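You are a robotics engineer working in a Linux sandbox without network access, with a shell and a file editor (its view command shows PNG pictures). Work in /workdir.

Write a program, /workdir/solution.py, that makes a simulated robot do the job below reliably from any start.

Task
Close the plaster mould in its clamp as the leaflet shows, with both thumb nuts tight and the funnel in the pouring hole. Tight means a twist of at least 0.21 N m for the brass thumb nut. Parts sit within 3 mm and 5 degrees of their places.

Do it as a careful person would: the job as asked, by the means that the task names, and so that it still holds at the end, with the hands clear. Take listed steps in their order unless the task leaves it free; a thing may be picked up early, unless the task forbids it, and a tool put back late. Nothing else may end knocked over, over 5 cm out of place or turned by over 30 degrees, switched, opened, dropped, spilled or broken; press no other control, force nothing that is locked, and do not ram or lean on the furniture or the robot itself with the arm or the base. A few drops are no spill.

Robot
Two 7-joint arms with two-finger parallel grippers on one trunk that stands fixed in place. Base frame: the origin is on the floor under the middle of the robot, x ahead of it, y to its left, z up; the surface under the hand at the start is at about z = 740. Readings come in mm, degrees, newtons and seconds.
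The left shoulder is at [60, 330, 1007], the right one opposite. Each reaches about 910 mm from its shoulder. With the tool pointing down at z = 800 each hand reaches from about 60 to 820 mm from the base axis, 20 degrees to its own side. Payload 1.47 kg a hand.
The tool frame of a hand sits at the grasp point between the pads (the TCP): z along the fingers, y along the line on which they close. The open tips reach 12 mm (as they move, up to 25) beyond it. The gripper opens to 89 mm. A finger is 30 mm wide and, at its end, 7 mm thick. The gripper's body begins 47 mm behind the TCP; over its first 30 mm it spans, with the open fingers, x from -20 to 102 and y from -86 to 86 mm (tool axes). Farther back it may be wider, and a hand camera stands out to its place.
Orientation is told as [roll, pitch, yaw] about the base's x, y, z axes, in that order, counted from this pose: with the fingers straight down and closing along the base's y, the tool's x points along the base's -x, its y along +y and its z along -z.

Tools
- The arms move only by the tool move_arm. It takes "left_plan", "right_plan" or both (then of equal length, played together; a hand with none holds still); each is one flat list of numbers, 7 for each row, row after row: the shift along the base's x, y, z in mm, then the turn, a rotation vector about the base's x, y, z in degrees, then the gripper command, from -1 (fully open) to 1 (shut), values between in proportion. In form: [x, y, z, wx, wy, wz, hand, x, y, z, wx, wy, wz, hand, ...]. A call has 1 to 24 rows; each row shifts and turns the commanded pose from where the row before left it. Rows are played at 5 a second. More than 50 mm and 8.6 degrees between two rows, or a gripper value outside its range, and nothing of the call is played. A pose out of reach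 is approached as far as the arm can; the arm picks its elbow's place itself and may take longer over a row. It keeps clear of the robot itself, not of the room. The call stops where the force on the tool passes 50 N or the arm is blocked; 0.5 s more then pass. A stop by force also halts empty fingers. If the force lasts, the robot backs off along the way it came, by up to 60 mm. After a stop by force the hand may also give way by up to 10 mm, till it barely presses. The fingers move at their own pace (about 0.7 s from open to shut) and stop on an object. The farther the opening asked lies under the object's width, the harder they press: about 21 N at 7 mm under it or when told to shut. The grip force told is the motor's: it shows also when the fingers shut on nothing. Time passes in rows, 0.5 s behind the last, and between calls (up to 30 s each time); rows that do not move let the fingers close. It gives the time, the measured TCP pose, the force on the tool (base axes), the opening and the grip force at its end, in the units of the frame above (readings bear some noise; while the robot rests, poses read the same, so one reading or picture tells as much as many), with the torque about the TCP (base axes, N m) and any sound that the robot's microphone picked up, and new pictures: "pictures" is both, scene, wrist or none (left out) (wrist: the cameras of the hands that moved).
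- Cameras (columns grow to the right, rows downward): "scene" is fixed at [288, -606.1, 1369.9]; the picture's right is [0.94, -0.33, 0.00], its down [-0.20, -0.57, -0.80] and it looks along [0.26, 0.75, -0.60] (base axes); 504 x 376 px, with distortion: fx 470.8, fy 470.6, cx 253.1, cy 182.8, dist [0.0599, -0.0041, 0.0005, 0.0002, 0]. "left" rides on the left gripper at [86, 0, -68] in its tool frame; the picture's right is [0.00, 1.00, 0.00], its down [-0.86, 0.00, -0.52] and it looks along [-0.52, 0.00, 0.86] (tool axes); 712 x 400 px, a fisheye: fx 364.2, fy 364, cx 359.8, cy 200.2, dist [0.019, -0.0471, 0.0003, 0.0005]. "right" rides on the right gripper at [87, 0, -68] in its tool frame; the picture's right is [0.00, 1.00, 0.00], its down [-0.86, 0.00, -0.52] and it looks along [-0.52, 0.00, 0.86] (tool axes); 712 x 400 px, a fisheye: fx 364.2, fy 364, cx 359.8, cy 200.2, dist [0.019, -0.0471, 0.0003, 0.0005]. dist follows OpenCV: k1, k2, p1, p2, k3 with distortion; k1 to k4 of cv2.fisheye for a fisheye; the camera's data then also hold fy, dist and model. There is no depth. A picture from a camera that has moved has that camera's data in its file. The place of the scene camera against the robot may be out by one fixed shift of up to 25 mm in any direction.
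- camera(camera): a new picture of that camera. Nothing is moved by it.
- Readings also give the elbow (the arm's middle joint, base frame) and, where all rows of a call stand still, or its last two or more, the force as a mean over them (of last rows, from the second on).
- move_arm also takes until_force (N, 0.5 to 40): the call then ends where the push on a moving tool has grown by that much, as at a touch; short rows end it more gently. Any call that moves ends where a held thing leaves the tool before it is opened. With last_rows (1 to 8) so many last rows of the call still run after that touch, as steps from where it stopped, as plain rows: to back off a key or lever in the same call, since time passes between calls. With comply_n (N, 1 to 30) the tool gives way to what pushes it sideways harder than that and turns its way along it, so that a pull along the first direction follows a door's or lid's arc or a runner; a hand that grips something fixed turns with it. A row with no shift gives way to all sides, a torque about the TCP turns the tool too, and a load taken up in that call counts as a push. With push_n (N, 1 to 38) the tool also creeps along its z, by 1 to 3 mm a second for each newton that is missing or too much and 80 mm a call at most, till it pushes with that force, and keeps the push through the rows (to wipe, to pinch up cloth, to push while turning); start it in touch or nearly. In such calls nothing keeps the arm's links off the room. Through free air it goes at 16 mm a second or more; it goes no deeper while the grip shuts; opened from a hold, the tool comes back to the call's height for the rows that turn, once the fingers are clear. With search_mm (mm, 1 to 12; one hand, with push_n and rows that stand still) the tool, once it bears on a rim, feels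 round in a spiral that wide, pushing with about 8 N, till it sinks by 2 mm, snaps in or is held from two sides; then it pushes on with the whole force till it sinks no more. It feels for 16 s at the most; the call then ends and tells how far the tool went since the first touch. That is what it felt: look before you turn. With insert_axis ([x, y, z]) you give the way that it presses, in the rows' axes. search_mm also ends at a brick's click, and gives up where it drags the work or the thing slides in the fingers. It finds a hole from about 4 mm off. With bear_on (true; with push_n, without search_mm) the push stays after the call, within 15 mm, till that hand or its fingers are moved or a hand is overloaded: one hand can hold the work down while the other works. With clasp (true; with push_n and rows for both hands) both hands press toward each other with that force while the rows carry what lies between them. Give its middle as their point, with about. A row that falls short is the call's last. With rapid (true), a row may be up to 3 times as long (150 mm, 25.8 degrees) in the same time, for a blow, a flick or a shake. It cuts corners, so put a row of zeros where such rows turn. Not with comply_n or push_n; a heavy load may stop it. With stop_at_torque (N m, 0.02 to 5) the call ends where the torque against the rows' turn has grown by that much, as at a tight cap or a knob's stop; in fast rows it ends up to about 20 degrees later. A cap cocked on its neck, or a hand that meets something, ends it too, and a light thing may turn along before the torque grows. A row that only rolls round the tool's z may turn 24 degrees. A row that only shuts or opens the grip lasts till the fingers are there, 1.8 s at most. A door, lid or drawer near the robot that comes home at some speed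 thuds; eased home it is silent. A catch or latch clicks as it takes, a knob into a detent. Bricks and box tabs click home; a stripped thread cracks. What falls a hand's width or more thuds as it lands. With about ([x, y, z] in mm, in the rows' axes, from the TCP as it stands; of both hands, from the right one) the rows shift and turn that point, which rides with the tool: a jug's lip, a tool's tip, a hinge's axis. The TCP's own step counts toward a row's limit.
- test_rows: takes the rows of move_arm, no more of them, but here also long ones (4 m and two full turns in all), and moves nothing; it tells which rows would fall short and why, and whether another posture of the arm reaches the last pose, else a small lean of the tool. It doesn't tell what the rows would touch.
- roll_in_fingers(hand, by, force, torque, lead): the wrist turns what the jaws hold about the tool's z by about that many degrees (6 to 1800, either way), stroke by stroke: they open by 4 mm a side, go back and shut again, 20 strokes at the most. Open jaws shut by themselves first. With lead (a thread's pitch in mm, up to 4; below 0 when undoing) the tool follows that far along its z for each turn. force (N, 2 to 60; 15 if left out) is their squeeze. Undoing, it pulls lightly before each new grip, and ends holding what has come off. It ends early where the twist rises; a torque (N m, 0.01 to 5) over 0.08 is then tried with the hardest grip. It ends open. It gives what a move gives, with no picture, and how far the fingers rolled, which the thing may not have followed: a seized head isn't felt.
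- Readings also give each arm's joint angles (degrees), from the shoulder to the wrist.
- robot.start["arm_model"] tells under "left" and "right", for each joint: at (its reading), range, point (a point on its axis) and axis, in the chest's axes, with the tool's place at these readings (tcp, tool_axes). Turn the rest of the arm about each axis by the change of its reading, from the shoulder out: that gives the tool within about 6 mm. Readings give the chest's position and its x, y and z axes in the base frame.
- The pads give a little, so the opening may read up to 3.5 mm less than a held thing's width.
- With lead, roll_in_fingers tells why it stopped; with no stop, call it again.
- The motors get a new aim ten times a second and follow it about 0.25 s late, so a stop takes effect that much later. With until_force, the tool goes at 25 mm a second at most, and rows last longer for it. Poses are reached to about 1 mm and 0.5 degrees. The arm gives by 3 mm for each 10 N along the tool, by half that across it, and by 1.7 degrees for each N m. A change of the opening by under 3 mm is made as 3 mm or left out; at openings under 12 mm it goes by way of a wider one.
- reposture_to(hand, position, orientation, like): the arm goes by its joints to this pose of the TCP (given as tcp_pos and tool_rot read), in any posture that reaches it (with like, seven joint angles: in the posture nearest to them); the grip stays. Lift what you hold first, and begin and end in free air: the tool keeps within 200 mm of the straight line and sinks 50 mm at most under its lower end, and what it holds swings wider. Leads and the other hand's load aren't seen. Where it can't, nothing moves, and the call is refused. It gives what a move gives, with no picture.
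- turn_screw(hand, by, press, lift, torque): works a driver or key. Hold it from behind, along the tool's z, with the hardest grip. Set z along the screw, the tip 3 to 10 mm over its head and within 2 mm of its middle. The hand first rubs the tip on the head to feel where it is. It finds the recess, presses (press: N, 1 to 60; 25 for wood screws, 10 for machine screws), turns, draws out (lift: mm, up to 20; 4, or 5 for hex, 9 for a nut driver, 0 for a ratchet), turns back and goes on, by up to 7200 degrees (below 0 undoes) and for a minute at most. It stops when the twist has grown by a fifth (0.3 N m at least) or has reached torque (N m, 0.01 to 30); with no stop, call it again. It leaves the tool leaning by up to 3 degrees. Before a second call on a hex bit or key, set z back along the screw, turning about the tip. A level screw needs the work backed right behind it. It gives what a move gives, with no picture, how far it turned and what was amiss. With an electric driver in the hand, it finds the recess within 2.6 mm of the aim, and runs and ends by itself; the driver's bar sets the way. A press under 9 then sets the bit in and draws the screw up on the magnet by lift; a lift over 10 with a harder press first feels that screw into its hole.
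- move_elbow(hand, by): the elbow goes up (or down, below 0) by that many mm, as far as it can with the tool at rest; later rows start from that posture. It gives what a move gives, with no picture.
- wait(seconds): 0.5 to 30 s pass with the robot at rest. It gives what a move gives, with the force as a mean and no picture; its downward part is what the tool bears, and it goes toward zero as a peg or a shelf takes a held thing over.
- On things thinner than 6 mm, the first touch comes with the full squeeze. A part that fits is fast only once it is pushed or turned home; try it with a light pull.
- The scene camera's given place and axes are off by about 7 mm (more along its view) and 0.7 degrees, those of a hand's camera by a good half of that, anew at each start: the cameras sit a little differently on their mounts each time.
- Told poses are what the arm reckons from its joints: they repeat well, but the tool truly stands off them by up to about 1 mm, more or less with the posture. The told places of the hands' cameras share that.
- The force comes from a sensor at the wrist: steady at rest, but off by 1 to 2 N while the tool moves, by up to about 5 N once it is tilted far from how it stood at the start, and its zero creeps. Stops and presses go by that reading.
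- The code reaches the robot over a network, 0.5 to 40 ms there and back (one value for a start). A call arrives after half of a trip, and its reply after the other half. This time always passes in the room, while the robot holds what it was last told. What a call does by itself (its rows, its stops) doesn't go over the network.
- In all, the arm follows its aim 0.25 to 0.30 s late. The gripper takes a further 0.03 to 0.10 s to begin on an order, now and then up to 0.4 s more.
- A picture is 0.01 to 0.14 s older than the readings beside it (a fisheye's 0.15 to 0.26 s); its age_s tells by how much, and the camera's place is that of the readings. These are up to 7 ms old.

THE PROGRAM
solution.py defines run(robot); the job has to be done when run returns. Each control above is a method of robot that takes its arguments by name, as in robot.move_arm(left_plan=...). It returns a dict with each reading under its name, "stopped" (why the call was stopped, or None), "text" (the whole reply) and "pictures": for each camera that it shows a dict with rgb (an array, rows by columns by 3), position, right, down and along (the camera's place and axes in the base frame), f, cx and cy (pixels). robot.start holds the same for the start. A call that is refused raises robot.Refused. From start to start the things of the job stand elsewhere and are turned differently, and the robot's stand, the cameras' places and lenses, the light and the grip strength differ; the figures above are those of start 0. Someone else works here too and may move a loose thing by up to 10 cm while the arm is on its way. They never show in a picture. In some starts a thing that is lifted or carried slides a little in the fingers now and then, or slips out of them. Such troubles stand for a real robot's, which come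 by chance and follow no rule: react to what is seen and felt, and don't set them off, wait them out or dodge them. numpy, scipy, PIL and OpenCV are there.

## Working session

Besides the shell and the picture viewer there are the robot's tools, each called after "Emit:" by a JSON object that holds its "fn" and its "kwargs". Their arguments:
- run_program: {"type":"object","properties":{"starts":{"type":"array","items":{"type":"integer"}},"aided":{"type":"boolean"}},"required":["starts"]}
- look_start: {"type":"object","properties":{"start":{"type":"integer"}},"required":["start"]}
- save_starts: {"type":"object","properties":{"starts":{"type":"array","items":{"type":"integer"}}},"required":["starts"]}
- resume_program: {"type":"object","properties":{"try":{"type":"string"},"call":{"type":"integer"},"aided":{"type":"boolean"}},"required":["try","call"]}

Start 0 reads:
clock: 0.0
left_tcp_pos: [356.4, 162.7, 1091.5]
left_tool_rot: [0.0, 0.0, 0.1]
left_wrist_force: [0.0, 0.0, 0.0]
left_moment: [0.0, 0.0, 0.0]
left_width: 88.8
left_grasp_force: 0.1
left_joint angles: [61.5, -29.7, -23.6, 121.4, -11.5, 86.2, -138.5]
left_elbow: [28.9, 431.1, 1285.0]
right_tcp_pos: [363.0, -146.6, 1085.4]
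right_tool_rot: [0.0, 0.0, 0.1]
right_wrist_force: [0.0, 0.0, 0.0]
right_moment: [0.0, 0.0, 0.0]
right_width: 88.8
right_grasp_force: 0.1
right_joint angles: [59.1, -26.3, -21.5, 120.7, -9.4, 84.1, -139.4]
right_elbow: [33.0, -413.9, 1291.2]
chest position: [0.1, -0.0, 1007.0]
chest axes: [[1.0, 0.0004, 0.0], [-0.0004, 1.0, 0.0], [0.0, 0.0, 1.0]]
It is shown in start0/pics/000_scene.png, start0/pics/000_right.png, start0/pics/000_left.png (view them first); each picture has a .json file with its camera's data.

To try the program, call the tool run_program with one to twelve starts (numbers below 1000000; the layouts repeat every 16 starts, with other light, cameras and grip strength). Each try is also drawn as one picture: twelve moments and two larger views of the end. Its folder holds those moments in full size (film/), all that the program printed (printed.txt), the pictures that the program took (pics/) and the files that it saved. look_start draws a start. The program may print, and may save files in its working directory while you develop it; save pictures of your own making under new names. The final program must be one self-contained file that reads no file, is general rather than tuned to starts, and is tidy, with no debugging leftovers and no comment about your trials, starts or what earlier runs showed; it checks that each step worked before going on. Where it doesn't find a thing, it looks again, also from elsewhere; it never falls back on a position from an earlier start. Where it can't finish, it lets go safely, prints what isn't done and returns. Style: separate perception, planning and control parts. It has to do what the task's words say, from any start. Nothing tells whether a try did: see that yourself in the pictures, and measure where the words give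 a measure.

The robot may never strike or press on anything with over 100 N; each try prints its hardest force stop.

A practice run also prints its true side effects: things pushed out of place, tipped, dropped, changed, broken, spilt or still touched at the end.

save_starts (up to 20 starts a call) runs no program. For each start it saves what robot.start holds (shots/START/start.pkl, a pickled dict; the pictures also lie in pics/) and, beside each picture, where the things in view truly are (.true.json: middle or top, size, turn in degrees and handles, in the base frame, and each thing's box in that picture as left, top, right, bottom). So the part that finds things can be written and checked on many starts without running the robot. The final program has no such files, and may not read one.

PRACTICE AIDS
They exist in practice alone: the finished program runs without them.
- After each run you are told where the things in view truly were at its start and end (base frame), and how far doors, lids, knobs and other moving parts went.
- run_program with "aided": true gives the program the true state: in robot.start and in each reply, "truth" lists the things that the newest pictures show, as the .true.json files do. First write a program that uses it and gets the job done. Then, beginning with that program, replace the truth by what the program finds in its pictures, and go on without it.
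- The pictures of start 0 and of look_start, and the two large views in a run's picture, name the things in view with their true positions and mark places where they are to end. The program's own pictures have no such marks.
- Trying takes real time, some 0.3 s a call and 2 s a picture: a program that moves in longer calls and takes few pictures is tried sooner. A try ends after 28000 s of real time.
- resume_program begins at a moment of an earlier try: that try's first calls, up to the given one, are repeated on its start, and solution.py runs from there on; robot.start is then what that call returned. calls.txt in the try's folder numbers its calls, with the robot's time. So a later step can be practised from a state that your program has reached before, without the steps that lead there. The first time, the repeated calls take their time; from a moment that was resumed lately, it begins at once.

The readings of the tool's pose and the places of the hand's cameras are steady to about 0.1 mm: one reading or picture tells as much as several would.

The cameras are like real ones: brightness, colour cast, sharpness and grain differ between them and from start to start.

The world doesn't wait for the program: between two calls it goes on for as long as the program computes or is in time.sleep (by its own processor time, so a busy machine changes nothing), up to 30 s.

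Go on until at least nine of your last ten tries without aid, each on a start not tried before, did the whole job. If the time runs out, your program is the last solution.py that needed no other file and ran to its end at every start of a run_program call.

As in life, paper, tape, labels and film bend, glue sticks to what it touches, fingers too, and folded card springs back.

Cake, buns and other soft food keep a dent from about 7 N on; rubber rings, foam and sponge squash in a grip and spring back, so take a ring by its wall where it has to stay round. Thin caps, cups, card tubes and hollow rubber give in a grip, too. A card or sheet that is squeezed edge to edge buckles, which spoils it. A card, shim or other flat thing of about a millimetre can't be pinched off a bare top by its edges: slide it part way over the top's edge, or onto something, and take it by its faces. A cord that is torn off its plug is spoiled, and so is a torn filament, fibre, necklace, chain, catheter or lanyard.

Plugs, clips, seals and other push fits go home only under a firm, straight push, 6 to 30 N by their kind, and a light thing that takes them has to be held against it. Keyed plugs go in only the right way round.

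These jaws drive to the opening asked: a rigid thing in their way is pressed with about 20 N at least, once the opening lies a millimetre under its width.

```bash
cd /workdir; ls -laR . | head -50; for f in start0/pics/*.json; do echo $f; cat $f; echo; done; nproc; free -g; python3 -c "import cv2, scipy, numpy; print(cv2.__version__, scipy.__version__, numpy.__version__)"
```

```text
.:
total 16
drwxr-xr-x  4 agent agent 4096 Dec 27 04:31 .
drwxr-xr-x 22 root  root  4096 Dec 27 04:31 ..
drwxr-xr-x  2 agent agent 4096 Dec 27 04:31 pics
drwxr-xr-x  3 agent agent 4096 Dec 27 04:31 start0

./pics:
total 8
drwxr-xr-x 2 agent agent 4096 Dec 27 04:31 .
drwxr-xr-x 4 agent agent 4096 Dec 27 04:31 ..

./start0:
total 12
drwxr-xr-x 3 agent agent 4096 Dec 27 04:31 .
drwxr-xr-x 4 agent agent 4096 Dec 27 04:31 ..
drwxr-xr-x 2 agent agent 4096 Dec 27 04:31 pics

./start0/pics:
total 1260
drwxr-xr-x 2 agent agent   4096 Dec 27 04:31 .
drwxr-xr-x 3 agent agent   4096 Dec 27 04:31 ..
-rw-r--r-- 1 agent agent    268 Jan  1  1970 000_left.json
-rw-r--r-- 1 agent agent 460335 Jan  1  1970 000_left.png
-rw-r--r-- 1 agent agent    268 Jan  1  1970 000_right.json
-rw-r--r-- 1 agent agent 464992 Jan  1  1970 000_right.png
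-rw-r--r-- 1 agent agent    271 Jan  1  1970 000_scene.json
-rw-r--r-- 1 agent agent 336674 Jan  1  1970 000_scene.png
start0/pics/000_left.json
{"position": [269.7, 163.5, 1159.9], "right": [-0.0022, 1.0, -0.0005], "down": [0.8552, 0.0021, 0.5182], "along": [0.5182, 0.0006, -0.8552], "f": 364.2, "cx": 359.8, "cy": 200.2, "fy": 364.0, "dist": [0.019, -0.0471, 0.0003, 0.0005], "model": "fisheye", "age_s": 0.21}
start0/pics/000_right.json
{"position": [276.3, -147.1, 1153.4], "right": [-0.002, 1.0, 0.0001], "down": [0.8548, 0.0017, 0.5189], "along": [0.5189, 0.0011, -0.8548], "f": 364.2, "cx": 359.8, "cy": 200.2, "fy": 364.0, "dist": [0.019, -0.0471, 0.0003, 0.0005], "model": "fisheye", "age_s": 0.223}
start0/pics/000_scene.json
{"position": [288.0, -606.1, 1369.9], "right": [0.944, -0.33, 0.0], "down": [-0.1989, -0.5689, -0.798], "along": [0.2634, 0.7532, -0.6027], "f": 470.8, "cx": 253.1, "cy": 182.8, "fy": 470.6, "dist": [0.0599, -0.0041, 0.0005, 0.0002, 0], "model": "radial", "age_s": 0.119}
2
               total        used        free      shared  buff/cache   available
Mem:               3           0           3           0           0           3
Swap:              0           0           0
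4.12.0 1.16.1 2.3.5
```

View /workdir/start0/pics/000_scene.png

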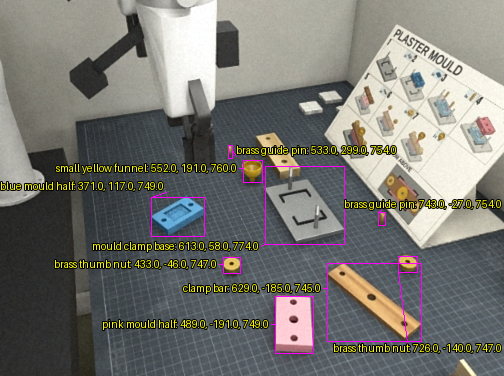

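View /workdir/start0/pics/000_right.png

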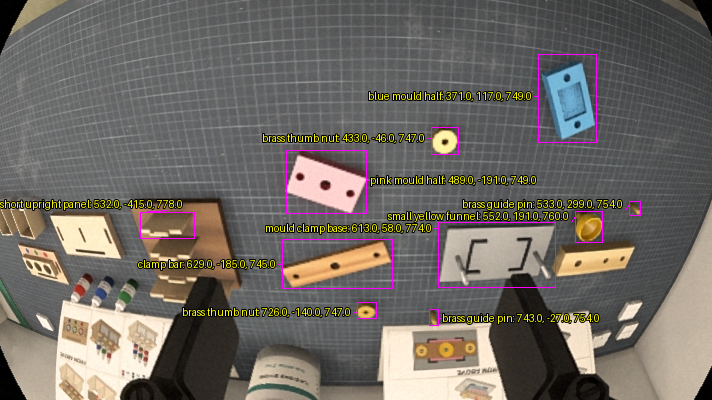

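View /workdir/start0/pics/000_left.png

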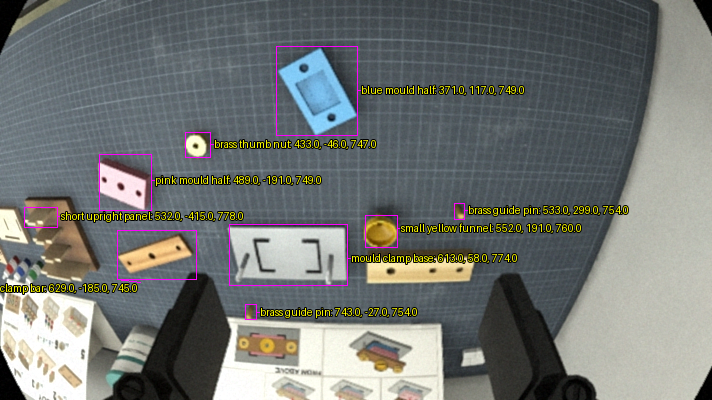

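Emit:
{"fn": "save_starts", "kwargs": {"starts": [0,1,2,3,4,5,6,7,8,9,10,11,12,13,14,15]}}

```text
shots/0: start.pkl, pics/000_scene.true.json, pics/000_right.true.json, pics/000_left.true.json
shots/1: start.pkl, pics/000_scene.true.json, pics/000_right.true.json, pics/000_left.true.json
shots/2: start.pkl, pics/000_scene.true.json, pics/000_right.true.json, pics/000_left.true.json
shots/3: start.pkl, pics/000_scene.true.json, pics/000_right.true.json, pics/000_left.true.json
shots/4: start.pkl, pics/000_scene.true.json, pics/000_right.true.json, pics/000_left.true.json
shots/5: start.pkl, pics/000_scene.true.json, pics/000_right.true.json, pics/000_left.true.json
shots/6: start.pkl, pics/000_scene.true.json, pics/000_right.true.json, pics/000_left.true.json
shots/7: start.pkl, pics/000_scene.true.json, pics/000_right.true.json, pics/000_left.true.json
shots/8: start.pkl, pics/000_scene.true.json, pics/000_right.true.json, pics/000_left.true.json
shots/9: start.pkl, pics/000_scene.true.json, pics/000_right.true.json, pics/000_left.true.json
shots/10: start.pkl, pics/000_scene.true.json, pics/000_right.true.json, pics/000_left.true.json
shots/11: start.pkl, pics/000_scene.true.json, pics/000_right.true.json, pics/000_left.true.json
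shots/12: start.pkl, pics/000_scene.true.json, pics/000_right.true.json, pics/000_left.true.json
shots/13: start.pkl, pics/000_scene.true.json, pics/000_right.true.json, pics/000_left.true.json
shots/14: start.pkl, pics/000_scene.true.json, pics/000_right.true.json, pics/000_left.true.json
shots/15: start.pkl, pics/000_scene.true.json, pics/000_right.true.json, pics/000_left.true.json
```

Emit:
{"fn": "look_start", "kwargs": {"start": 1}}

```text
clock: 0.0
left_tcp_pos: [439.0, 238.2, 1012.6]
left_tool_rot: [-0.1, 0.0, 0.0]
left_wrist_force: [0.0, 0.0, 0.0]
left_moment: [0.0, 0.0, 0.0]
left_width: 88.8
left_grasp_force: 0.0
left_joint angles: [55.6, -21.5, -36.5, 126.3, -13.2, 71.7, -154.8]
left_elbow: [47.0, 404.0, 1295.0]
right_tcp_pos: [374.0, -117.1, 1074.3]
right_tool_rot: [0.1, -0.1, 0.0]
right_wrist_force: [0.0, 0.0, 0.0]
right_moment: [0.0, 0.0, 0.0]
right_width: 88.8
right_grasp_force: 0.1
right_joint angles: [62.0, -21.4, -22.8, 118.8, -8.2, 81.1, -138.1]
right_elbow: [49.1, -393.9, 1297.1]
chest position: [0.0, -0.0, 1007.0]
chest axes: [[1.0, 0.0004, 0.0], [-0.0004, 1.0, 0.0], [0.0, 0.0, 1.0]]
pictures: runs/002_start1/pics/000_scene.png, runs/002_start1/pics/000_right.png, runs/002_start1/pics/000_left.png
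```

```bash
cd /workdir; ls -R shots/0 runs; for c in scene right left; do cat shots/0/pics/000_$c.true.json; echo; done; python3 -c "
import pickle
d=pickle.load(open('shots/0/start.pkl','rb'))
for k,v in d.items():
    if k=='pictures':
        for c,p in v.items(): print(c,{a:(b.shape if hasattr(b,'shape') else b) for a,b in p.items()})
    else: print(k,repr(v))
"
```

```text
runs:
002_start1

runs/002_start1:
pics

runs/002_start1/pics:
000_left.json
000_left.png
000_right.json
000_right.png
000_scene.json
000_scene.png

shots/0:
pics
start.pkl

shots/0/pics:
000_left.json
000_left.png
000_left.true.json
000_right.json
000_right.png
000_right.true.json
000_scene.json
000_scene.png
000_scene.true.json
{"time_s": 0.0, "things": [{"name": "mould clamp base", "centre": [613.0, 58.0, 774.0], "size": [170.0, 100.0, 68.0], "yaw": 90.0, "tilt": 0, "foot_top_z": [740.0, 808.0], "box": [265, 166, 344, 244]}, {"name": "blue mould half", "centre": [371.0, 117.0, 749.0], "size": [88.0, 54.0, 18.0], "yaw": 26.0, "tilt": 0, "foot_top_z": [740.0, 758.0], "box": [151, 197, 204, 236]}, {"name": "pink mould half", "centre": [489.0, -191.0, 749.0], "size": [88.0, 54.0, 18.0], "yaw": -112.0, "tilt": 0, "foot_top_z": [740.0, 758.0], "box": [275, 296, 313, 353]}, {"name": "clamp bar", "centre": [629.0, -185.0, 745.0], "size": [160.0, 40.0, 10.0], "yaw": 109.0, "tilt": 0, "foot_top_z": [740.0, 750.0], "box": [327, 263, 421, 341]}, {"name": "brass guide pin", "centre": [533.0, 299.0, 754.0], "size": [10.0, 10.0, 28.0], "yaw": -115.0, "tilt": 0, "foot_top_z": [740.0, 768.0], "box": [228, 145, 232, 158]}, {"name": "brass guide pin", "centre": [743.0, -27.0, 754.0], "size": [10.0, 10.0, 28.0], "yaw": -83.0, "tilt": 0, "foot_top_z": [740.0, 768.0], "box": [378, 212, 385, 225]}, {"name": "small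 yellow funnel", "centre": [552.0, 191.0, 760.0], "size": [42.0, 42.0, 41.0], "yaw": -139.0, "tilt": 0, "foot_top_z": [740.0, 781.0], "box": [243, 160, 262, 182]}, {"name": "brass thumb nut", "centre": [433.0, -46.0, 747.0], "size": [30.0, 30.0, 15.0], "yaw": -1.0, "tilt": 0, "foot_top_z": [740.0, 755.0], "box": [223, 257, 240, 273]}, {"name": "brass thumb nut", "centre": [726.0, -140.0, 747.0], "size": [30.0, 30.0, 15.0], "yaw": 28.0, "tilt": 0, "foot_top_z": [740.0, 755.0], "box": [398, 256, 417, 272]}, {"name": "short upright panel", "centre": [532.0, -415.0, 778.0], "size": [66.0, 6.0, 60.0], "yaw": -90.0, "tilt": 0, "foot_top_z": [748.0, 808.0]}]}
{"time_s": 0.0, "things": [{"name": "mould clamp base", "centre": [613.0, 58.0, 774.0], "size": [170.0, 100.0, 68.0], "yaw": 90.0, "tilt": 0, "foot_top_z": [740.0, 808.0], "box": [438, 222, 555, 287]}, {"name": "blue mould half", "centre": [371.0, 117.0, 749.0], "size": [88.0, 54.0, 18.0], "yaw": 26.0, "tilt": 0, "foot_top_z": [740.0, 758.0], "box": [538, 54, 596, 142]}, {"name": "pink mould half", "centre": [489.0, -191.0, 749.0], "size": [88.0, 54.0, 18.0], "yaw": -112.0, "tilt": 0, "foot_top_z": [740.0, 758.0], "box": [286, 150, 366, 213]}, {"name": "clamp bar", "centre": [629.0, -185.0, 745.0], "size": [160.0, 40.0, 10.0], "yaw": 109.0, "tilt": 0, "foot_top_z": [740.0, 750.0], "box": [282, 239, 392, 288]}, {"name": "brass guide pin", "centre": [533.0, 299.0, 754.0], "size": [10.0, 10.0, 28.0], "yaw": -115.0, "tilt": 0, "foot_top_z": [740.0, 768.0], "box": [629, 201, 640, 215]}, {"name": "brass guide pin", "centre": [743.0, -27.0, 754.0], "size": [10.0, 10.0, 28.0], "yaw": -83.0, "tilt": 0, "foot_top_z": [740.0, 768.0], "box": [429, 309, 438, 325]}, {"name": "small yellow funnel", "centre": [552.0, 191.0, 760.0], "size":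 [42.0, 42.0, 41.0], "yaw": -139.0, "tilt": 0, "foot_top_z": [740.0, 781.0], "box": [575, 211, 602, 242]}, {"name": "brass thumb nut", "centre": [433.0, -46.0, 747.0], "size": [30.0, 30.0, 15.0], "yaw": -1.0, "tilt": 0, "foot_top_z": [740.0, 755.0], "box": [431, 127, 458, 154]}, {"name": "brass thumb nut", "centre": [726.0, -140.0, 747.0], "size": [30.0, 30.0, 15.0], "yaw": 28.0, "tilt": 0, "foot_top_z": [740.0, 755.0], "box": [357, 302, 376, 318]}, {"name": "short upright panel", "centre": [532.0, -415.0, 778.0], "size": [66.0, 6.0, 60.0], "yaw": -90.0, "tilt": 0, "foot_top_z": [748.0, 808.0], "box": [140, 212, 194, 238]}]}
{"time_s": 0.0, "things": [{"name": "mould clamp base", "centre": [613.0, 58.0, 774.0], "size": [170.0, 100.0, 68.0], "yaw": 90.0, "tilt": 0, "foot_top_z": [740.0, 808.0], "box": [229, 224, 347, 285]}, {"name": "blue mould half", "centre": [371.0, 117.0, 749.0], "size": [88.0, 54.0, 18.0], "yaw": 26.0, "tilt": 0, "foot_top_z": [740.0, 758.0], "box": [276, 46, 357, 135]}, {"name": "pink mould half", "centre": [489.0, -191.0, 749.0], "size": [88.0, 54.0, 18.0], "yaw": -112.0, "tilt": 0, "foot_top_z": [740.0, 758.0], "box": [99, 154, 151, 210]}, {"name": "clamp bar", "centre": [629.0, -185.0, 745.0], "size": [160.0, 40.0, 10.0], "yaw": 109.0, "tilt": 0, "foot_top_z": [740.0, 750.0], "box": [117, 230, 196, 279]}, {"name": "brass guide pin", "centre": [533.0, 299.0, 754.0], "size": [10.0, 10.0, 28.0], "yaw": -115.0, "tilt": 0, "foot_top_z": [740.0, 768.0], "box": [454, 203, 464, 219]}, {"name": "brass guide pin", "centre": [743.0, -27.0, 754.0], "size": [10.0, 10.0, 28.0], "yaw": -83.0, "tilt": 0, "foot_top_z": [740.0, 768.0], "box": [245, 304, 256, 319]}, {"name": "small yellow funnel", "centre": [552.0, 191.0, 760.0], "size": [42.0, 42.0, 41.0], "yaw":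 -139.0, "tilt": 0, "foot_top_z": [740.0, 781.0], "box": [365, 215, 397, 247]}, {"name": "brass thumb nut", "centre": [433.0, -46.0, 747.0], "size": [30.0, 30.0, 15.0], "yaw": -1.0, "tilt": 0, "foot_top_z": [740.0, 755.0], "box": [185, 132, 210, 157]}, {"name": "brass thumb nut", "centre": [726.0, -140.0, 747.0], "size": [30.0, 30.0, 15.0], "yaw": 28.0, "tilt": 0, "foot_top_z": [740.0, 755.0]}, {"name": "short upright panel", "centre": [532.0, -415.0, 778.0], "size": [66.0, 6.0, 60.0], "yaw": -90.0, "tilt": 0, "foot_top_z": [748.0, 808.0], "box": [24, 207, 57, 227]}]}
stopped None
text 'clock: 0.0\nleft_tcp_pos: [356.4, 162.7, 1091.5]\nleft_tool_rot: [0.0, 0.0, 0.1]\nleft_wrist_force: [0.0, 0.0, 0.0]\nleft_moment: [0.0, 0.0, 0.0]\nleft_width: 88.8\nleft_grasp_force: 0.1\nleft_joint angles: [61.5, -29.7, -23.6, 121.4, -11.5, 86.2, -138.5]\nleft_elbow: [28.9, 431.1, 1285.0]\nright_tcp_pos: [363.0, -146.6, 1085.4]\nright_tool_rot: [0.0, 0.0, 0.1]\nright_wrist_force: [0.0, 0.0, 0.0]\nright_moment: [0.0, 0.0, 0.0]\nright_width: 88.8\nright_grasp_force: 0.1\nright_joint angles: [59.1, -26.3, -21.5, 120.7, -9.4, 84.1, -139.4]\nright_elbow: [33.0, -413.9, 1291.2]\nchest position: [0.1, -0.0, 1007.0]\nchest axes: [[1.0, 0.0004, 0.0], [-0.0004, 1.0, 0.0], [0.0, 0.0, 1.0]]'
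clock 0.0
left_tcp_pos [356.4, 162.7, 1091.5]
left_tool_rot [0.0, 0.0, 0.1]
left_wrist_force [0.0, 0.0, 0.0]
left_moment [0.0, 0.0, 0.0]
left_width 88.8
left_grasp_force 0.1
left_joint angles [61.5, -29.7, -23.6, 121.4, -11.5, 86.2, -138.5]
left_elbow [28.9, 431.1, 1285.0]
right_tcp_pos [363.0, -146.6, 1085.4]
right_tool_rot [0.0, 0.0, 0.1]
right_wrist_force [0.0, 0.0, 0.0]
right_moment [0.0, 0.0, 0.0]
right_width 88.8
right_grasp_force 0.1
right_joint angles [59.1, -26.3, -21.5, 120.7, -9.4, 84.1, -139.4]
right_elbow [33.0, -413.9, 1291.2]
chest position [0.1, -0.0, 1007.0]
chest axes [[1.0, 0.0004, 0.0], [-0.0004, 1.0, 0.0], [0.0, 0.0, 1.0]]
scene {'position': (3,), 'right': (3,), 'down': (3,), 'along': (3,), 'f': 470.8, 'cx': 253.1, 'cy': 182.8, 'fy': 470.6, 'dist': (5,), 'model': 'radial', 'age_s': 0.119, 'rgb': (376, 504, 3)}
right {'position': (3,), 'right': (3,), 'down': (3,), 'along': (3,), 'f': 364.2, 'cx': 359.8, 'cy': 200.2, 'fy': 364.0, 'dist': (4,), 'model': 'fisheye', 'age_s': 0.223, 'rgb': (400, 712, 3)}
left {'position': (3,), 'right': (3,), 'down': (3,), 'along': (3,), 'f': 364.2, 'cx': 359.8, 'cy': 200.2, 'fy': 364.0, 'dist': (4,), 'model': 'fisheye', 'age_s': 0.21, 'rgb': (400, 712, 3)}
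arm_model {'left': {'at': [61.47, -29.68, -23.63, 121.43, -11.46, 86.22, -138.52], 'range': [[-175.0, 175.0], [-116.0, 118.0], [-175.0, 175.0], [-3.0, 181.0], [-175.0, 175.0], [-95.0, 178.0], [-175.0, 175.0]], 'point': [[60.0, 330.0, 0.0], [60.0, 330.0, 0.0], [-9.3, 457.5, 254.6], [29.2, 430.8, 278.4], [299.4, 212.9, 331.6], [299.4, 212.9, 331.6], [356.3, 162.6, 234.5]], 'axis': [[0.0, 0.0, -1.0], [0.8786, 0.4776, 0.0], [0.2365, -0.435, -0.8688], [0.6386, 0.7435, -0.1985], [-0.7482, 0.6602, 0.066], [0.6617, 0.7498, -0.0003], [0.0002, 0.0001, 1.0]], 'slides': [False, False, False, False, False, False, False], 'tcp': [356.3, 162.6, 84.7], 'tool_axes': [[-1.0, -0.0009, 0.0002], [-0.0009, 1.0, -0.0001], [-0.0002, -0.0001, -1.0]]}, 'right': {'at': [59.1, -26.3, -21.52, 120.69, -9.4, 84.05, -139.44], 'range': [[-175.0, 175.0], [-116.0, 118.0], [-175.0, 175.0], [-3.0, 181.0], [-175.0, 175.0], [-95.0, 178.0], [-175.0, 175.0]], 'point': [[60.0, -330.0, 0.0], [60.0, -330.0, 0.0], [-6.7, -441.4, 262.7], [32.3, -413.7, 284.3], [305.2, -196.4, 325.1], [305.2, -196.4, 325.1], [362.9, -146.9, 228.1]], 'axis': [[0.0, 0.0, 1.0], [-0.8581, 0.5135, 0.0], [-0.2275, -0.3802, 0.8965], [-0.6294, 0.7599, 0.1625], [0.7551, 0.6475, -0.1031], [-0.651, 0.7591, 0.0001], [0.0004, 0.0004, -1.0]], 'slides': [False, False, False, False, False, False, False], 'tcp': [363.0, -146.9, 78.3], 'tool_axes': [[-1.0, -0.0009, -0.0004], [-0.0009, 1.0, 0.0004], [0.0004, 0.0004, -1.0]]}}
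```

View /workdir/runs/002_start1/pics/000_scene.png

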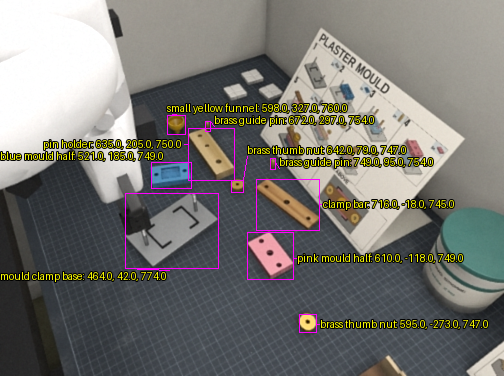

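View /workdir/runs/002_start1/pics/000_right.png

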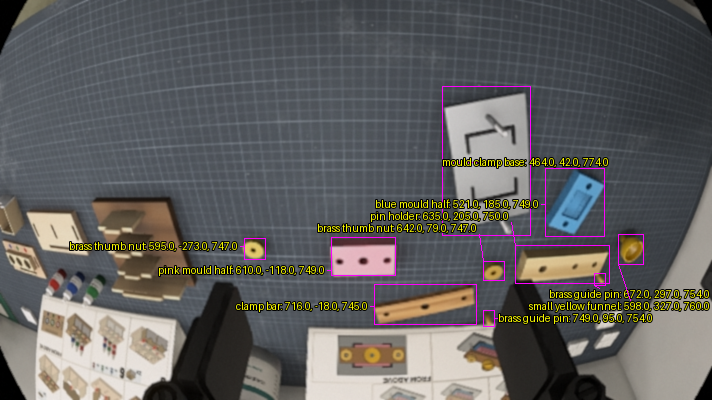

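```bash
cd /workdir; cat > tools_truth.py <<'E'
import json,sys
for s in range(16):
    seen={}
    for c in ['scene','right','left']:
        d=json.load(open(f'shots/{s}/pics/000_{c}.true.json'))
        for t in d['things']:
            seen[(t['name'],tuple(t['centre']))]=t
    print('--',s)
    for k,t in sorted(seen.items()):
        print('  ',t['name'],t['centre'],t['size'],t['yaw'],t['tilt'],t['foot_top_z'],{a:b for a,b in t.items() if a not in('name','centre','size','yaw','tilt','foot_top_z','box')} or '')
E
python3 tools_truth.py
python3 - <<'E'
import cv2,numpy as np,pickle
for c in ['scene','right','left']:
    ims=[]
    for s in range(16):
        d=pickle.load(open(f'/workdir/shots/{s}/start.pkl','rb'))
        im=d['pictures'][c]['rgb'][:,:,::-1].copy()
        cv2.putText(im,str(s),(10,30),0,1,(0,0,255),2)
        ims.append(im)
    if c=='scene':
        cv2.imwrite(f'/workdir/pics/all_{c}.png',np.vstack([np.hstack(ims[i*4:i*4+4]) for i in range(4)]))
    else:
        for h in range(2):
            cv2.imwrite(f'/workdir/pics/all_{c}{h}.png',np.vstack([np.hstack(ims[h*8+i*2:h*8+i*2+2]) for i in range(4)]))
E
```

```text
-- 0
   blue mould half [371.0, 117.0, 749.0] [88.0, 54.0, 18.0] 26.0 0 [740.0, 758.0] 
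   brass guide pin [533.0, 299.0, 754.0] [10.0, 10.0, 28.0] -115.0 0 [740.0, 768.0] 
   brass guide pin [743.0, -27.0, 754.0] [10.0, 10.0, 28.0] -83.0 0 [740.0, 768.0] 
   brass thumb nut [433.0, -46.0, 747.0] [30.0, 30.0, 15.0] -1.0 0 [740.0, 755.0] 
   brass thumb nut [726.0, -140.0, 747.0] [30.0, 30.0, 15.0] 28.0 0 [740.0, 755.0] 
   clamp bar [629.0, -185.0, 745.0] [160.0, 40.0, 10.0] 109.0 0 [740.0, 750.0] 
   mould clamp base [613.0, 58.0, 774.0] [170.0, 100.0, 68.0] 90.0 0 [740.0, 808.0] 
   pink mould half [489.0, -191.0, 749.0] [88.0, 54.0, 18.0] -112.0 0 [740.0, 758.0] 
   short upright panel [532.0, -415.0, 778.0] [66.0, 6.0, 60.0] -90.0 0 [748.0, 808.0] 
   small yellow funnel [552.0, 191.0, 760.0] [42.0, 42.0, 41.0] -139.0 0 [740.0, 781.0] 
-- 1
   blue mould half [521.0, 185.0, 749.0] [88.0, 54.0, 18.0] 162.0 0 [740.0, 758.0] 
   brass guide pin [672.0, 297.0, 754.0] [10.0, 10.0, 28.0] 110.0 0 [740.0, 768.0] 
   brass guide pin [749.0, 95.0, 754.0] [10.0, 10.0, 28.0] -152.0 0 [740.0, 768.0] 
   brass thumb nut [595.0, -273.0, 747.0] [30.0, 30.0, 15.0] 12.0 0 [740.0, 755.0] 
   brass thumb nut [642.0, 79.0, 747.0] [30.0, 30.0, 15.0] 77.0 0 [740.0, 755.0] 
   clamp bar [716.0, -18.0, 745.0] [160.0, 40.0, 10.0] -75.0 0 [740.0, 750.0] 
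   mould clamp base [464.0, 42.0, 774.0] [170.0, 100.0, 68.0] -166.0 0 [740.0, 808.0] 
   pin holder [635.0, 205.0, 750.0] [160.0, 48.0, 21.0] -90.0 0 [740.0, 761.0] 
   pink mould half [610.0, -118.0, 749.0] [88.0, 54.0, 18.0] 92.0 0 [740.0, 758.0] 
   small yellow funnel [598.0, 327.0, 760.0] [42.0, 42.0, 41.0] -126.0 0 [740.0, 781.0] 
-- 2
   blue mould half [458.0, 108.0, 749.0] [88.0, 54.0, 18.0] -71.0 0 [740.0, 758.0] 
   brass guide pin [511.0, -130.0, 754.0] [10.0, 10.0, 28.0] -113.0 0 [740.0, 768.0] 
   brass guide pin [718.0, 174.0, 754.0] [10.0, 10.0, 28.0] -20.0 0 [740.0, 768.0] 
   brass thumb nut [597.0, -107.0, 747.0] [30.0, 30.0, 15.0] -152.0 0 [740.0, 755.0] 
   brass thumb nut [735.0, 86.0, 747.0] [30.0, 30.0, 15.0] -89.0 0 [740.0, 755.0] 
   clamp bar [706.0, -336.0, 745.0] [160.0, 40.0, 10.0] -73.0 0 [740.0, 750.0] 
   long back panel [658.0, -515.0, 778.0] [138.0, 6.0, 60.0] -90.0 0 [748.0, 808.0] 
   mould clamp base [458.0, -53.0, 774.0] [170.0, 100.0, 68.0] 1.0 0 [740.0, 808.0] 
   panel holder [595.0, -515.0, 748.0] [150.0, 160.0, 16.0] -90.0 0 [740.0, 756.0] 
   pin holder [635.0, 155.0, 750.0] [160.0, 48.0, 21.0] -90.0 0 [740.0, 761.0] 
   pink mould half [489.0, -223.0, 749.0] [88.0, 54.0, 18.0] 26.0 0 [740.0, 758.0] 
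   short upright panel [532.0, -515.0, 778.0] [66.0, 6.0, 60.0] -90.0 0 [748.0, 808.0] 
   short upright panel [574.0, -515.0, 778.0] [66.0, 6.0, 60.0] -90.0 0 [748.0, 808.0] 
   short upright panel [616.0, -515.0, 778.0] [66.0, 6.0, 60.0] -90.0 0 [748.0, 808.0] 
   small yellow funnel [603.0, -4.0, 760.0] [42.0, 42.0, 41.0] -109.0 0 [740.0, 781.0] 
-- 3
   blue mould half [348.0, 7.0, 749.0] [88.0, 54.0, 18.0] 60.0 0 [740.0, 758.0] 
   brass guide pin [635.0, 259.0, 745.0] [10.0, 10.0, 28.0] -106.0 90 [738.0, 752.0] 
   brass guide pin [721.0, -49.0, 754.0] [10.0, 10.0, 28.0] 137.0 0 [740.0, 768.0] 
   brass thumb nut [718.0, 193.0, 747.0] [30.0, 30.0, 15.0] -121.0 0 [740.0, 755.0] 
   brass thumb nut [757.0, -337.0, 747.0] [30.0, 30.0, 15.0] -32.0 0 [740.0, 755.0] 
   clamp bar [544.0, -269.0, 745.0] [160.0, 40.0, 10.0] 95.0 0 [740.0, 750.0] 
   fresh square cast [810.0, 350.0, 746.0] [51.0, 51.0, 12.0] 178.0 0 [740.0, 752.0] 
   fresh square cast [890.0, 390.0, 746.0] [51.0, 51.0, 12.0] 87.0 0 [740.0, 752.0] 
   fresh square cast [900.0, 300.0, 746.0] [51.0, 51.0, 12.0] 94.0 0 [740.0, 752.0] 
   mould clamp base [575.0, -60.0, 774.0] [170.0, 100.0, 68.0] -90.0 0 [740.0, 808.0] 
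   pin holder [576.0, 192.0, 750.0] [160.0, 48.0, 21.0] -98.0 0 [740.0, 761.0] 
   pink mould half [383.0, -154.0, 749.0] [88.0, 54.0, 18.0] -66.0 0 [740.0, 758.0] 
   short upright panel [532.0, -515.0, 778.0] [66.0, 6.0, 60.0] -90.0 0 [748.0, 808.0] 
   short upright panel [574.0, -515.0, 778.0] [66.0, 6.0, 60.0] -90.0 0 [748.0, 808.0] 
   small yellow funnel [437.0, 7.0, 760.0] [42.0, 42.0, 41.0] 70.0 0 [740.0, 781.0] 
-- 4
   blue mould half [729.0, 88.0, 749.0] [88.0, 54.0, 18.0] -109.0 0 [740.0, 758.0] 
   brass guide pin [700.0, 281.0, 754.0] [10.0, 10.0, 28.0] 12.0 0 [740.0, 768.0] 
   brass guide pin [722.0, 245.0, 754.0] [10.0, 10.0, 28.0] 170.0 0 [740.0, 768.0] 
   brass thumb nut [507.0, 218.0, 747.0] [30.0, 30.0, 15.0] 18.0 0 [740.0, 755.0] 
   brass thumb nut [653.0, -68.0, 747.0] [30.0, 30.0, 15.0] 52.0 0 [740.0, 755.0] 
   clamp bar [699.0, -205.0, 745.0] [160.0, 40.0, 10.0] -69.0 0 [740.0, 750.0] 
   mould clamp base [525.0, -67.0, 774.0] [170.0, 100.0, 68.0] -102.0 0 [740.0, 808.0] 
   pin holder [635.0, 155.0, 750.0] [160.0, 48.0, 21.0] -90.0 0 [740.0, 761.0] 
   pink mould half [588.0, -245.0, 749.0] [88.0, 54.0, 18.0] 57.0 0 [740.0, 758.0] 
   short upright panel [532.0, -515.0, 778.0] [66.0, 6.0, 60.0] -90.0 0 [748.0, 808.0] 
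   short upright panel [574.0, -515.0, 778.0] [66.0, 6.0, 60.0] -90.0 0 [748.0, 808.0] 
   small yellow funnel [415.0, 105.0, 760.0] [42.0, 42.0, 41.0] 86.0 0 [740.0, 781.0] 
-- 5
   blue mould half [395.0, 80.0, 749.0] [88.0, 54.0, 18.0] -142.0 0 [740.0, 758.0] 
   brass guide pin [608.0, 110.0, 754.0] [10.0, 10.0, 28.0] 128.0 0 [740.0, 768.0] 
   brass guide pin [771.0, -70.0, 754.0] [10.0, 10.0, 28.0] 45.0 0 [740.0, 768.0] 
   brass thumb nut [674.0, 230.0, 747.0] [30.0, 30.0, 15.0] -151.0 0 [740.0, 755.0] 
   brass thumb nut [762.0, 48.0, 747.0] [30.0, 30.0, 15.0] 59.0 0 [740.0, 755.0] 
   clamp bar [769.0, -290.0, 745.0] [160.0, 40.0, 10.0] 144.0 0 [740.0, 750.0] 
   mould clamp base [619.0, -11.0, 774.0] [170.0, 100.0, 68.0] -60.0 0 [740.0, 808.0] 
   panel holder [645.0, -465.0, 748.0] [150.0, 160.0, 16.0] -90.0 0 [740.0, 756.0] 
   pin holder [589.0, 248.0, 750.0] [160.0, 48.0, 21.0] -83.0 0 [740.0, 761.0] 
   pink mould half [550.0, -239.0, 749.0] [88.0, 54.0, 18.0] 39.0 0 [740.0, 758.0] 
   short upright panel [582.0, -465.0, 778.0] [66.0, 6.0, 60.0] -90.0 0 [748.0, 808.0] 
   short upright panel [624.0, -465.0, 778.0] [66.0, 6.0, 60.0] -90.0 0 [748.0, 808.0] 
   short upright panel [666.0, -465.0, 778.0] [66.0, 6.0, 60.0] -90.0 0 [748.0, 808.0] 
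   small yellow funnel [531.0, 220.0, 754.0] [42.0, 42.0, 41.0] -151.0 62 [722.0, 786.0] 
-- 6
   blue mould half [397.0, 142.0, 749.0] [88.0, 54.0, 18.0] -61.0 0 [740.0, 758.0] 
   brass guide pin [459.0, 230.0, 754.0] [10.0, 10.0, 28.0] 162.0 0 [740.0, 768.0] 
   brass guide pin [714.0, 98.0, 754.0] [10.0, 10.0, 28.0] 62.0 0 [740.0, 768.0] 
   brass thumb nut [386.0, 26.0, 747.0] [30.0, 30.0, 15.0] 52.0 0 [740.0, 755.0] 
   brass thumb nut [686.0, -64.0, 747.0] [30.0, 30.0, 15.0] -146.0 0 [740.0, 755.0] 
   clamp bar [679.0, -226.0, 745.0] [160.0, 40.0, 10.0] -6.0 0 [740.0, 750.0] 
   fresh square cast [810.0, 450.0, 746.0] [51.0, 51.0, 12.0] 178.0 0 [740.0, 752.0] 
   long back panel [658.0, -415.0, 778.0] [138.0, 6.0, 60.0] -90.0 0 [748.0, 808.0] 
   mould clamp base [562.0, 17.0, 774.0] [170.0, 100.0, 68.0] -114.0 0 [740.0, 808.0] 
   panel holder [595.0, -415.0, 748.0] [150.0, 160.0, 16.0] -90.0 0 [740.0, 756.0] 
   pin holder [635.0, 255.0, 750.0] [160.0, 48.0, 21.0] -90.0 0 [740.0, 761.0] 
   pink mould half [425.0, -247.0, 749.0] [88.0, 54.0, 18.0] 160.0 0 [740.0, 758.0] 
   short upright panel [532.0, -415.0, 778.0] [66.0, 6.0, 60.0] -90.0 0 [748.0, 808.0] 
   short upright panel [574.0, -415.0, 778.0] [66.0, 6.0, 60.0] -90.0 0 [748.0, 808.0] 
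   short upright panel [616.0, -415.0, 778.0] [66.0, 6.0, 60.0] -90.0 0 [748.0, 808.0] 
   small yellow funnel [557.0, 245.0, 760.0] [42.0, 42.0, 41.0] 69.0 0 [740.0, 781.0] 
-- 7
   blue mould half [713.0, 299.0, 749.0] [88.0, 54.0, 18.0] -108.0 0 [740.0, 758.0] 
   brass guide pin [579.0, 156.0, 754.0] [10.0, 10.0, 28.0] 152.0 0 [740.0, 768.0] 
   brass guide pin [718.0, 217.0, 754.0] [10.0, 10.0, 28.0] 116.0 0 [740.0, 768.0] 
   brass thumb nut [547.0, 235.0, 747.0] [30.0, 30.0, 15.0] -37.0 0 [740.0, 755.0] 
   brass thumb nut [692.0, 42.0, 747.0] [30.0, 30.0, 15.0] 91.0 0 [740.0, 755.0] 
   clamp bar [425.0, 97.0, 745.0] [160.0, 40.0, 10.0] -105.0 0 [740.0, 750.0] 
   long back panel [658.0, -415.0, 778.0] [138.0, 6.0, 60.0] -90.0 0 [748.0, 808.0] 
   mould clamp base [575.0, 40.0, 774.0] [170.0, 100.0, 68.0] -90.0 0 [740.0, 808.0] 
   panel holder [595.0, -415.0, 748.0] [150.0, 160.0, 16.0] -90.0 0 [740.0, 756.0] 
   pink mould half [594.0, -144.0, 749.0] [88.0, 54.0, 18.0] 148.0 0 [740.0, 758.0] 
   short upright panel [532.0, -415.0, 778.0] [66.0, 6.0, 60.0] -90.0 0 [748.0, 808.0] 
   short upright panel [574.0, -415.0, 778.0] [66.0, 6.0, 60.0] -90.0 0 [748.0, 808.0] 
   short upright panel [616.0, -415.0, 778.0] [66.0, 6.0, 60.0] -90.0 0 [748.0, 808.0] 
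   small yellow funnel [636.0, 157.0, 760.0] [42.0, 42.0, 41.0] 165.0 0 [740.0, 781.0] 
-- 8
   blue mould half [666.0, 27.0, 749.0] [88.0, 54.0, 18.0] 38.0 0 [740.0, 758.0] 
   brass guide pin [643.0, 123.0, 754.0] [10.0, 10.0, 28.0] -39.0 0 [740.0, 768.0] 
   brass guide pin [756.0, 217.0, 754.0] [10.0, 10.0, 28.0] -56.0 0 [740.0, 768.0] 
   brass thumb nut [522.0, 186.0, 747.0] [30.0, 30.0, 15.0] -129.0 0 [740.0, 755.0] 
   brass thumb nut [654.0, -335.0, 747.0] [30.0, 30.0, 15.0] -130.0 0 [740.0, 755.0] 
   clamp bar [731.0, -202.0, 745.0] [160.0, 40.0, 10.0] 52.0 0 [740.0, 750.0] 
   mould clamp base [504.0, -5.0, 774.0] [170.0, 100.0, 68.0] 130.0 0 [740.0, 808.0] 
   pink mould half [561.0, -223.0, 749.0] [88.0, 54.0, 18.0] -94.0 0 [740.0, 758.0] 
   short upright panel [582.0, -465.0, 778.0] [66.0, 6.0, 60.0] -90.0 0 [748.0, 808.0] 
   short upright panel [624.0, -465.0, 778.0] [66.0, 6.0, 60.0] -90.0 0 [748.0, 808.0] 
   small yellow funnel [480.0, 283.0, 760.0] [42.0, 42.0, 41.0] 116.0 0 [740.0, 781.0] 
-- 9
   blue mould half [389.0, 19.0, 749.0] [88.0, 54.0, 18.0] -49.0 0 [740.0, 758.0] 
   brass guide pin [564.0, 255.0, 754.0] [10.0, 10.0, 28.0] 51.0 0 [740.0, 768.0] 
   brass guide pin [688.0, 40.0, 754.0] [10.0, 10.0, 28.0] 136.0 0 [740.0, 768.0] 
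   brass thumb nut [527.0, 162.0, 747.0] [30.0, 30.0, 15.0] -111.0 0 [740.0, 755.0] 
   brass thumb nut [705.0, 158.0, 747.0] [30.0, 30.0, 15.0] 162.0 0 [740.0, 755.0] 
   clamp bar [612.0, -309.0, 745.0] [160.0, 40.0, 10.0] -89.0 0 [740.0, 750.0] 
   mould clamp base [596.0, -65.0, 774.0] [170.0, 100.0, 68.0] -91.0 0 [740.0, 808.0] 
   pin holder [635.0, 155.0, 750.0] [160.0, 48.0, 21.0] -90.0 0 [740.0, 761.0] 
   pink mould half [453.0, -229.0, 749.0] [88.0, 54.0, 18.0] -1.0 0 [740.0, 758.0] 
   short upright panel [532.0, -515.0, 778.0] [66.0, 6.0, 60.0] -90.0 0 [748.0, 808.0] 
   short upright panel [574.0, -515.0, 778.0] [66.0, 6.0, 60.0] -90.0 0 [748.0, 808.0] 
   small yellow funnel [428.0, -80.0, 760.0] [42.0, 42.0, 41.0] -29.0 0 [740.0, 781.0] 
-- 10
   blue mould half [550.0, 208.0, 749.0] [88.0, 54.0, 18.0] -99.0 0 [740.0, 758.0] 
   brass guide pin [445.0, 201.0, 754.0] [10.0, 10.0, 28.0] 38.0 0 [740.0, 768.0] 
   brass guide pin [476.0, 147.0, 754.0] [10.0, 10.0, 28.0] -136.0 0 [740.0, 768.0] 
   brass thumb nut [431.0, 185.0, 747.0] [30.0, 30.0, 15.0] -133.0 0 [740.0, 755.0] 
   brass thumb nut [684.0, -6.0, 747.0] [30.0, 30.0, 15.0] -31.0 0 [740.0, 755.0] 
   clamp bar [517.0, -232.0, 745.0] [160.0, 40.0, 10.0] 63.0 0 [740.0, 750.0] 
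   long back panel [658.0, -465.0, 778.0] [138.0, 6.0, 60.0] -90.0 0 [748.0, 808.0] 
   mould clamp base [579.0, 9.0, 774.0] [170.0, 100.0, 68.0] -94.0 0 [740.0, 808.0] 
   mould leaflet [849.0, 69.0, 873.0] [420.0, 193.0, 265.0] -81.0 0 [740.0, 1005.0] 
   panel holder [595.0, -465.0, 748.0] [150.0, 160.0, 16.0] -90.0 0 [740.0, 756.0] 
   pin holder [635.0, 205.0, 750.0] [160.0, 48.0, 21.0] -90.0 0 [740.0, 761.0] 
   pink mould half [427.0, 94.0, 749.0] [88.0, 54.0, 18.0] -3.0 0 [740.0, 758.0] 
   short upright panel [532.0, -465.0, 778.0] [66.0, 6.0, 60.0] -90.0 0 [748.0, 808.0] 
   short upright panel [574.0, -465.0, 778.0] [66.0, 6.0, 60.0] -90.0 0 [748.0, 808.0] 
   short upright panel [616.0, -465.0, 778.0] [66.0, 6.0, 60.0] -90.0 0 [748.0, 808.0] 
   small yellow funnel [421.0, -1.0, 760.0] [42.0, 42.0, 41.0] -160.0 0 [740.0, 781.0] 
-- 11
   blue mould half [713.0, 157.0, 749.0] [88.0, 54.0, 18.0] -79.0 0 [740.0, 758.0] 
   brass guide pin [551.0, 234.0, 754.0] [10.0, 10.0, 28.0] 23.0 0 [740.0, 768.0] 
   brass guide pin [686.0, 268.0, 754.0] [10.0, 10.0, 28.0] 11.0 0 [740.0, 768.0] 
   brass thumb nut [405.0, -313.0, 747.0] [30.0, 30.0, 15.0] -121.0 0 [740.0, 755.0] 
   brass thumb nut [492.0, -211.0, 747.0] [30.0, 30.0, 15.0] 135.0 0 [740.0, 755.0] 
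   clamp bar [533.0, -324.0, 745.0] [160.0, 40.0, 10.0] -46.0 0 [740.0, 750.0] 
   fresh square cast [810.0, 350.0, 746.0] [51.0, 51.0, 12.0] 178.0 0 [740.0, 752.0] 
   fresh square cast [890.0, 390.0, 746.0] [51.0, 51.0, 12.0] 87.0 0 [740.0, 752.0] 
   fresh square cast [900.0, 300.0, 746.0] [51.0, 51.0, 12.0] 94.0 0 [740.0, 752.0] 
   mould clamp base [566.0, -84.0, 774.0] [170.0, 100.0, 68.0] -85.0 0 [740.0, 808.0] 
   mould leaflet [872.0, -45.0, 873.0] [420.0, 193.0, 265.0] -89.0 0 [740.0, 1005.0] 
   pin holder [635.0, 155.0, 750.0] [160.0, 48.0, 21.0] -90.0 0 [740.0, 761.0] 
   pink mould half [401.0, -14.0, 749.0] [88.0, 54.0, 18.0] -16.0 0 [740.0, 758.0] 
   short upright panel [532.0, -515.0, 778.0] [66.0, 6.0, 60.0] -90.0 0 [748.0, 808.0] 
   small yellow funnel [694.0, -86.0, 760.0] [42.0, 42.0, 41.0] 53.0 0 [740.0, 781.0] 
-- 12
   blue mould half [415.0, 152.0, 749.0] [88.0, 54.0, 18.0] -116.0 0 [740.0, 758.0] 
   brass guide pin [641.0, 322.0, 754.0] [10.0, 10.0, 28.0] 8.0 0 [740.0, 768.0] 
   brass guide pin [704.0, 330.0, 754.0] [10.0, 10.0, 28.0] 136.0 0 [740.0, 768.0] 
   brass thumb nut [389.0, -86.0, 747.0] [30.0, 30.0, 15.0] 119.0 0 [740.0, 755.0] 
   brass thumb nut [632.0, -5.0, 747.0] [30.0, 30.0, 15.0] -157.0 0 [740.0, 755.0] 
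   clamp bar [678.0, -234.0, 745.0] [160.0, 40.0, 10.0] -90.0 0 [740.0, 750.0] 
   long back panel [658.0, -465.0, 778.0] [138.0, 6.0, 60.0] -90.0 0 [748.0, 808.0] 
   mould clamp base [501.0, 16.0, 774.0] [170.0, 100.0, 68.0] 9.0 0 [740.0, 808.0] 
   panel holder [595.0, -465.0, 748.0] [150.0, 160.0, 16.0] -90.0 0 [740.0, 756.0] 
   pin holder [635.0, 205.0, 750.0] [160.0, 48.0, 21.0] -90.0 0 [740.0, 761.0] 
   pink mould half [583.0, -173.0, 749.0] [88.0, 54.0, 18.0] -166.0 0 [740.0, 758.0] 
   short upright panel [532.0, -465.0, 778.0] [66.0, 6.0, 60.0] -90.0 0 [748.0, 808.0] 
   short upright panel [574.0, -465.0, 778.0] [66.0, 6.0, 60.0] -90.0 0 [748.0, 808.0] 
   short upright panel [616.0, -465.0, 778.0] [66.0, 6.0, 60.0] -90.0 0 [748.0, 808.0] 
   small yellow funnel [707.0, 90.0, 760.0] [42.0, 42.0, 41.0] -11.0 0 [740.0, 781.0] 
-- 13
   blue mould half [723.0, 86.0, 749.0] [88.0, 54.0, 18.0] -114.0 0 [740.0, 758.0] 
   brass guide pin [562.0, 41.0, 754.0] [10.0, 10.0, 28.0] 7.0 0 [740.0, 768.0] 
   brass guide pin [647.0, 270.0, 754.0] [10.0, 10.0, 28.0] 82.0 0 [740.0, 768.0] 
   brass thumb nut [569.0, 61.0, 747.0] [30.0, 30.0, 15.0] -169.0 0 [740.0, 755.0] 
   brass thumb nut [689.0, 294.0, 747.0] [30.0, 30.0, 15.0] 45.0 0 [740.0, 755.0] 
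   clamp bar [487.0, -5.0, 745.0] [160.0, 40.0, 10.0] -72.0 0 [740.0, 750.0] 
   long back panel [658.0, -515.0, 778.0] [138.0, 6.0, 60.0] -90.0 0 [748.0, 808.0] 
   mould clamp base [628.0, -90.0, 774.0] [170.0, 100.0, 68.0] 94.0 0 [740.0, 808.0] 
   panel holder [595.0, -515.0, 748.0] [150.0, 160.0, 16.0] -90.0 0 [740.0, 756.0] 
   pin holder [635.0, 155.0, 750.0] [160.0, 48.0, 21.0] -90.0 0 [740.0, 761.0] 
   pink mould half [437.0, -301.0, 749.0] [88.0, 54.0, 18.0] -37.0 0 [740.0, 758.0] 
   sealed casting stone tub [900.0, -395.0, 813.0] [146.0, 146.0, 147.0] -98.0 0 [740.0, 887.0] 
   short upright panel [532.0, -515.0, 778.0] [66.0, 6.0, 60.0] -90.0 0 [748.0, 808.0] 
   short upright panel [574.0, -515.0, 778.0] [66.0, 6.0, 60.0] -90.0 0 [748.0, 808.0] 
   short upright panel [616.0, -515.0, 778.0] [66.0, 6.0, 60.0] -90.0 0 [748.0, 808.0] 
   small yellow funnel [568.0, -259.0, 760.0] [42.0, 42.0, 41.0] -3.0 0 [740.0, 781.0] 
-- 14
   blue mould half [492.0, 167.0, 749.0] [88.0, 54.0, 18.0] 169.0 0 [740.0, 758.0] 
   brass guide pin [566.0, 218.0, 754.0] [10.0, 10.0, 28.0] -55.0 0 [740.0, 768.0] 
   brass guide pin [732.0, 174.0, 754.0] [10.0, 10.0, 28.0] 124.0 0 [740.0, 768.0] 
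   brass thumb nut [695.0, -113.0, 747.0] [30.0, 30.0, 15.0] 177.0 0 [740.0, 755.0] 
   brass thumb nut [737.0, 65.0, 747.0] [30.0, 30.0, 15.0] 27.0 0 [740.0, 755.0] 
   clamp bar [661.0, -248.0, 745.0] [160.0, 40.0, 10.0] 120.0 0 [740.0, 750.0] 
   mould clamp base [613.0, -26.0, 774.0] [170.0, 100.0, 68.0] -91.0 0 [740.0, 808.0] 
   pin holder [635.0, 155.0, 750.0] [160.0, 48.0, 21.0] -90.0 0 [740.0, 761.0] 
   pink mould half [522.0, -174.0, 749.0] [88.0, 54.0, 18.0] 13.0 0 [740.0, 758.0] 
   short upright panel [532.0, -515.0, 778.0] [66.0, 6.0, 60.0] -90.0 0 [748.0, 808.0] 
   short upright panel [574.0, -515.0, 778.0] [66.0, 6.0, 60.0] -90.0 0 [748.0, 808.0] 
   small yellow funnel [496.0, 55.0, 760.0] [42.0, 42.0, 41.0] -174.0 0 [740.0, 781.0] 
-- 15
   blue mould half [770.0, 182.0, 749.0] [88.0, 54.0, 18.0] 70.0 0 [740.0, 758.0] 
   brass guide pin [624.0, 254.0, 754.0] [10.0, 10.0, 28.0] -48.0 0 [740.0, 768.0] 
   brass guide pin [743.0, 273.0, 754.0] [10.0, 10.0, 28.0] 35.0 0 [740.0, 768.0] 
   brass thumb nut [560.0, -234.0, 747.0] [30.0, 30.0, 15.0] 42.0 0 [740.0, 755.0] 
   brass thumb nut [653.0, 362.0, 747.0] [30.0, 30.0, 15.0] -1.0 0 [740.0, 755.0] 
   clamp bar [685.0, -214.0, 745.0] [160.0, 40.0, 10.0] 176.0 0 [740.0, 750.0] 
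   long back panel [708.0, -515.0, 778.0] [138.0, 6.0, 60.0] -90.0 0 [748.0, 808.0] 
   mould clamp base [478.0, -46.0, 774.0] [170.0, 100.0, 68.0] 67.0 0 [740.0, 808.0] 
   panel holder [645.0, -515.0, 748.0] [150.0, 160.0, 16.0] -90.0 0 [740.0, 756.0] 
   pink mould half [735.0, -346.0, 749.0] [88.0, 54.0, 18.0] -39.0 0 [740.0, 758.0] 
   short upright panel [582.0, -515.0, 778.0] [66.0, 6.0, 60.0] -90.0 0 [748.0, 808.0] 
   short upright panel [624.0, -515.0, 778.0] [66.0, 6.0, 60.0] -90.0 0 [748.0, 808.0] 
   short upright panel [666.0, -515.0, 778.0] [66.0, 6.0, 60.0] -90.0 0 [748.0, 808.0] 
   small yellow funnel [614.0, 24.0, 760.0] [42.0, 42.0, 41.0] 159.0 0 [740.0, 781.0] 
```

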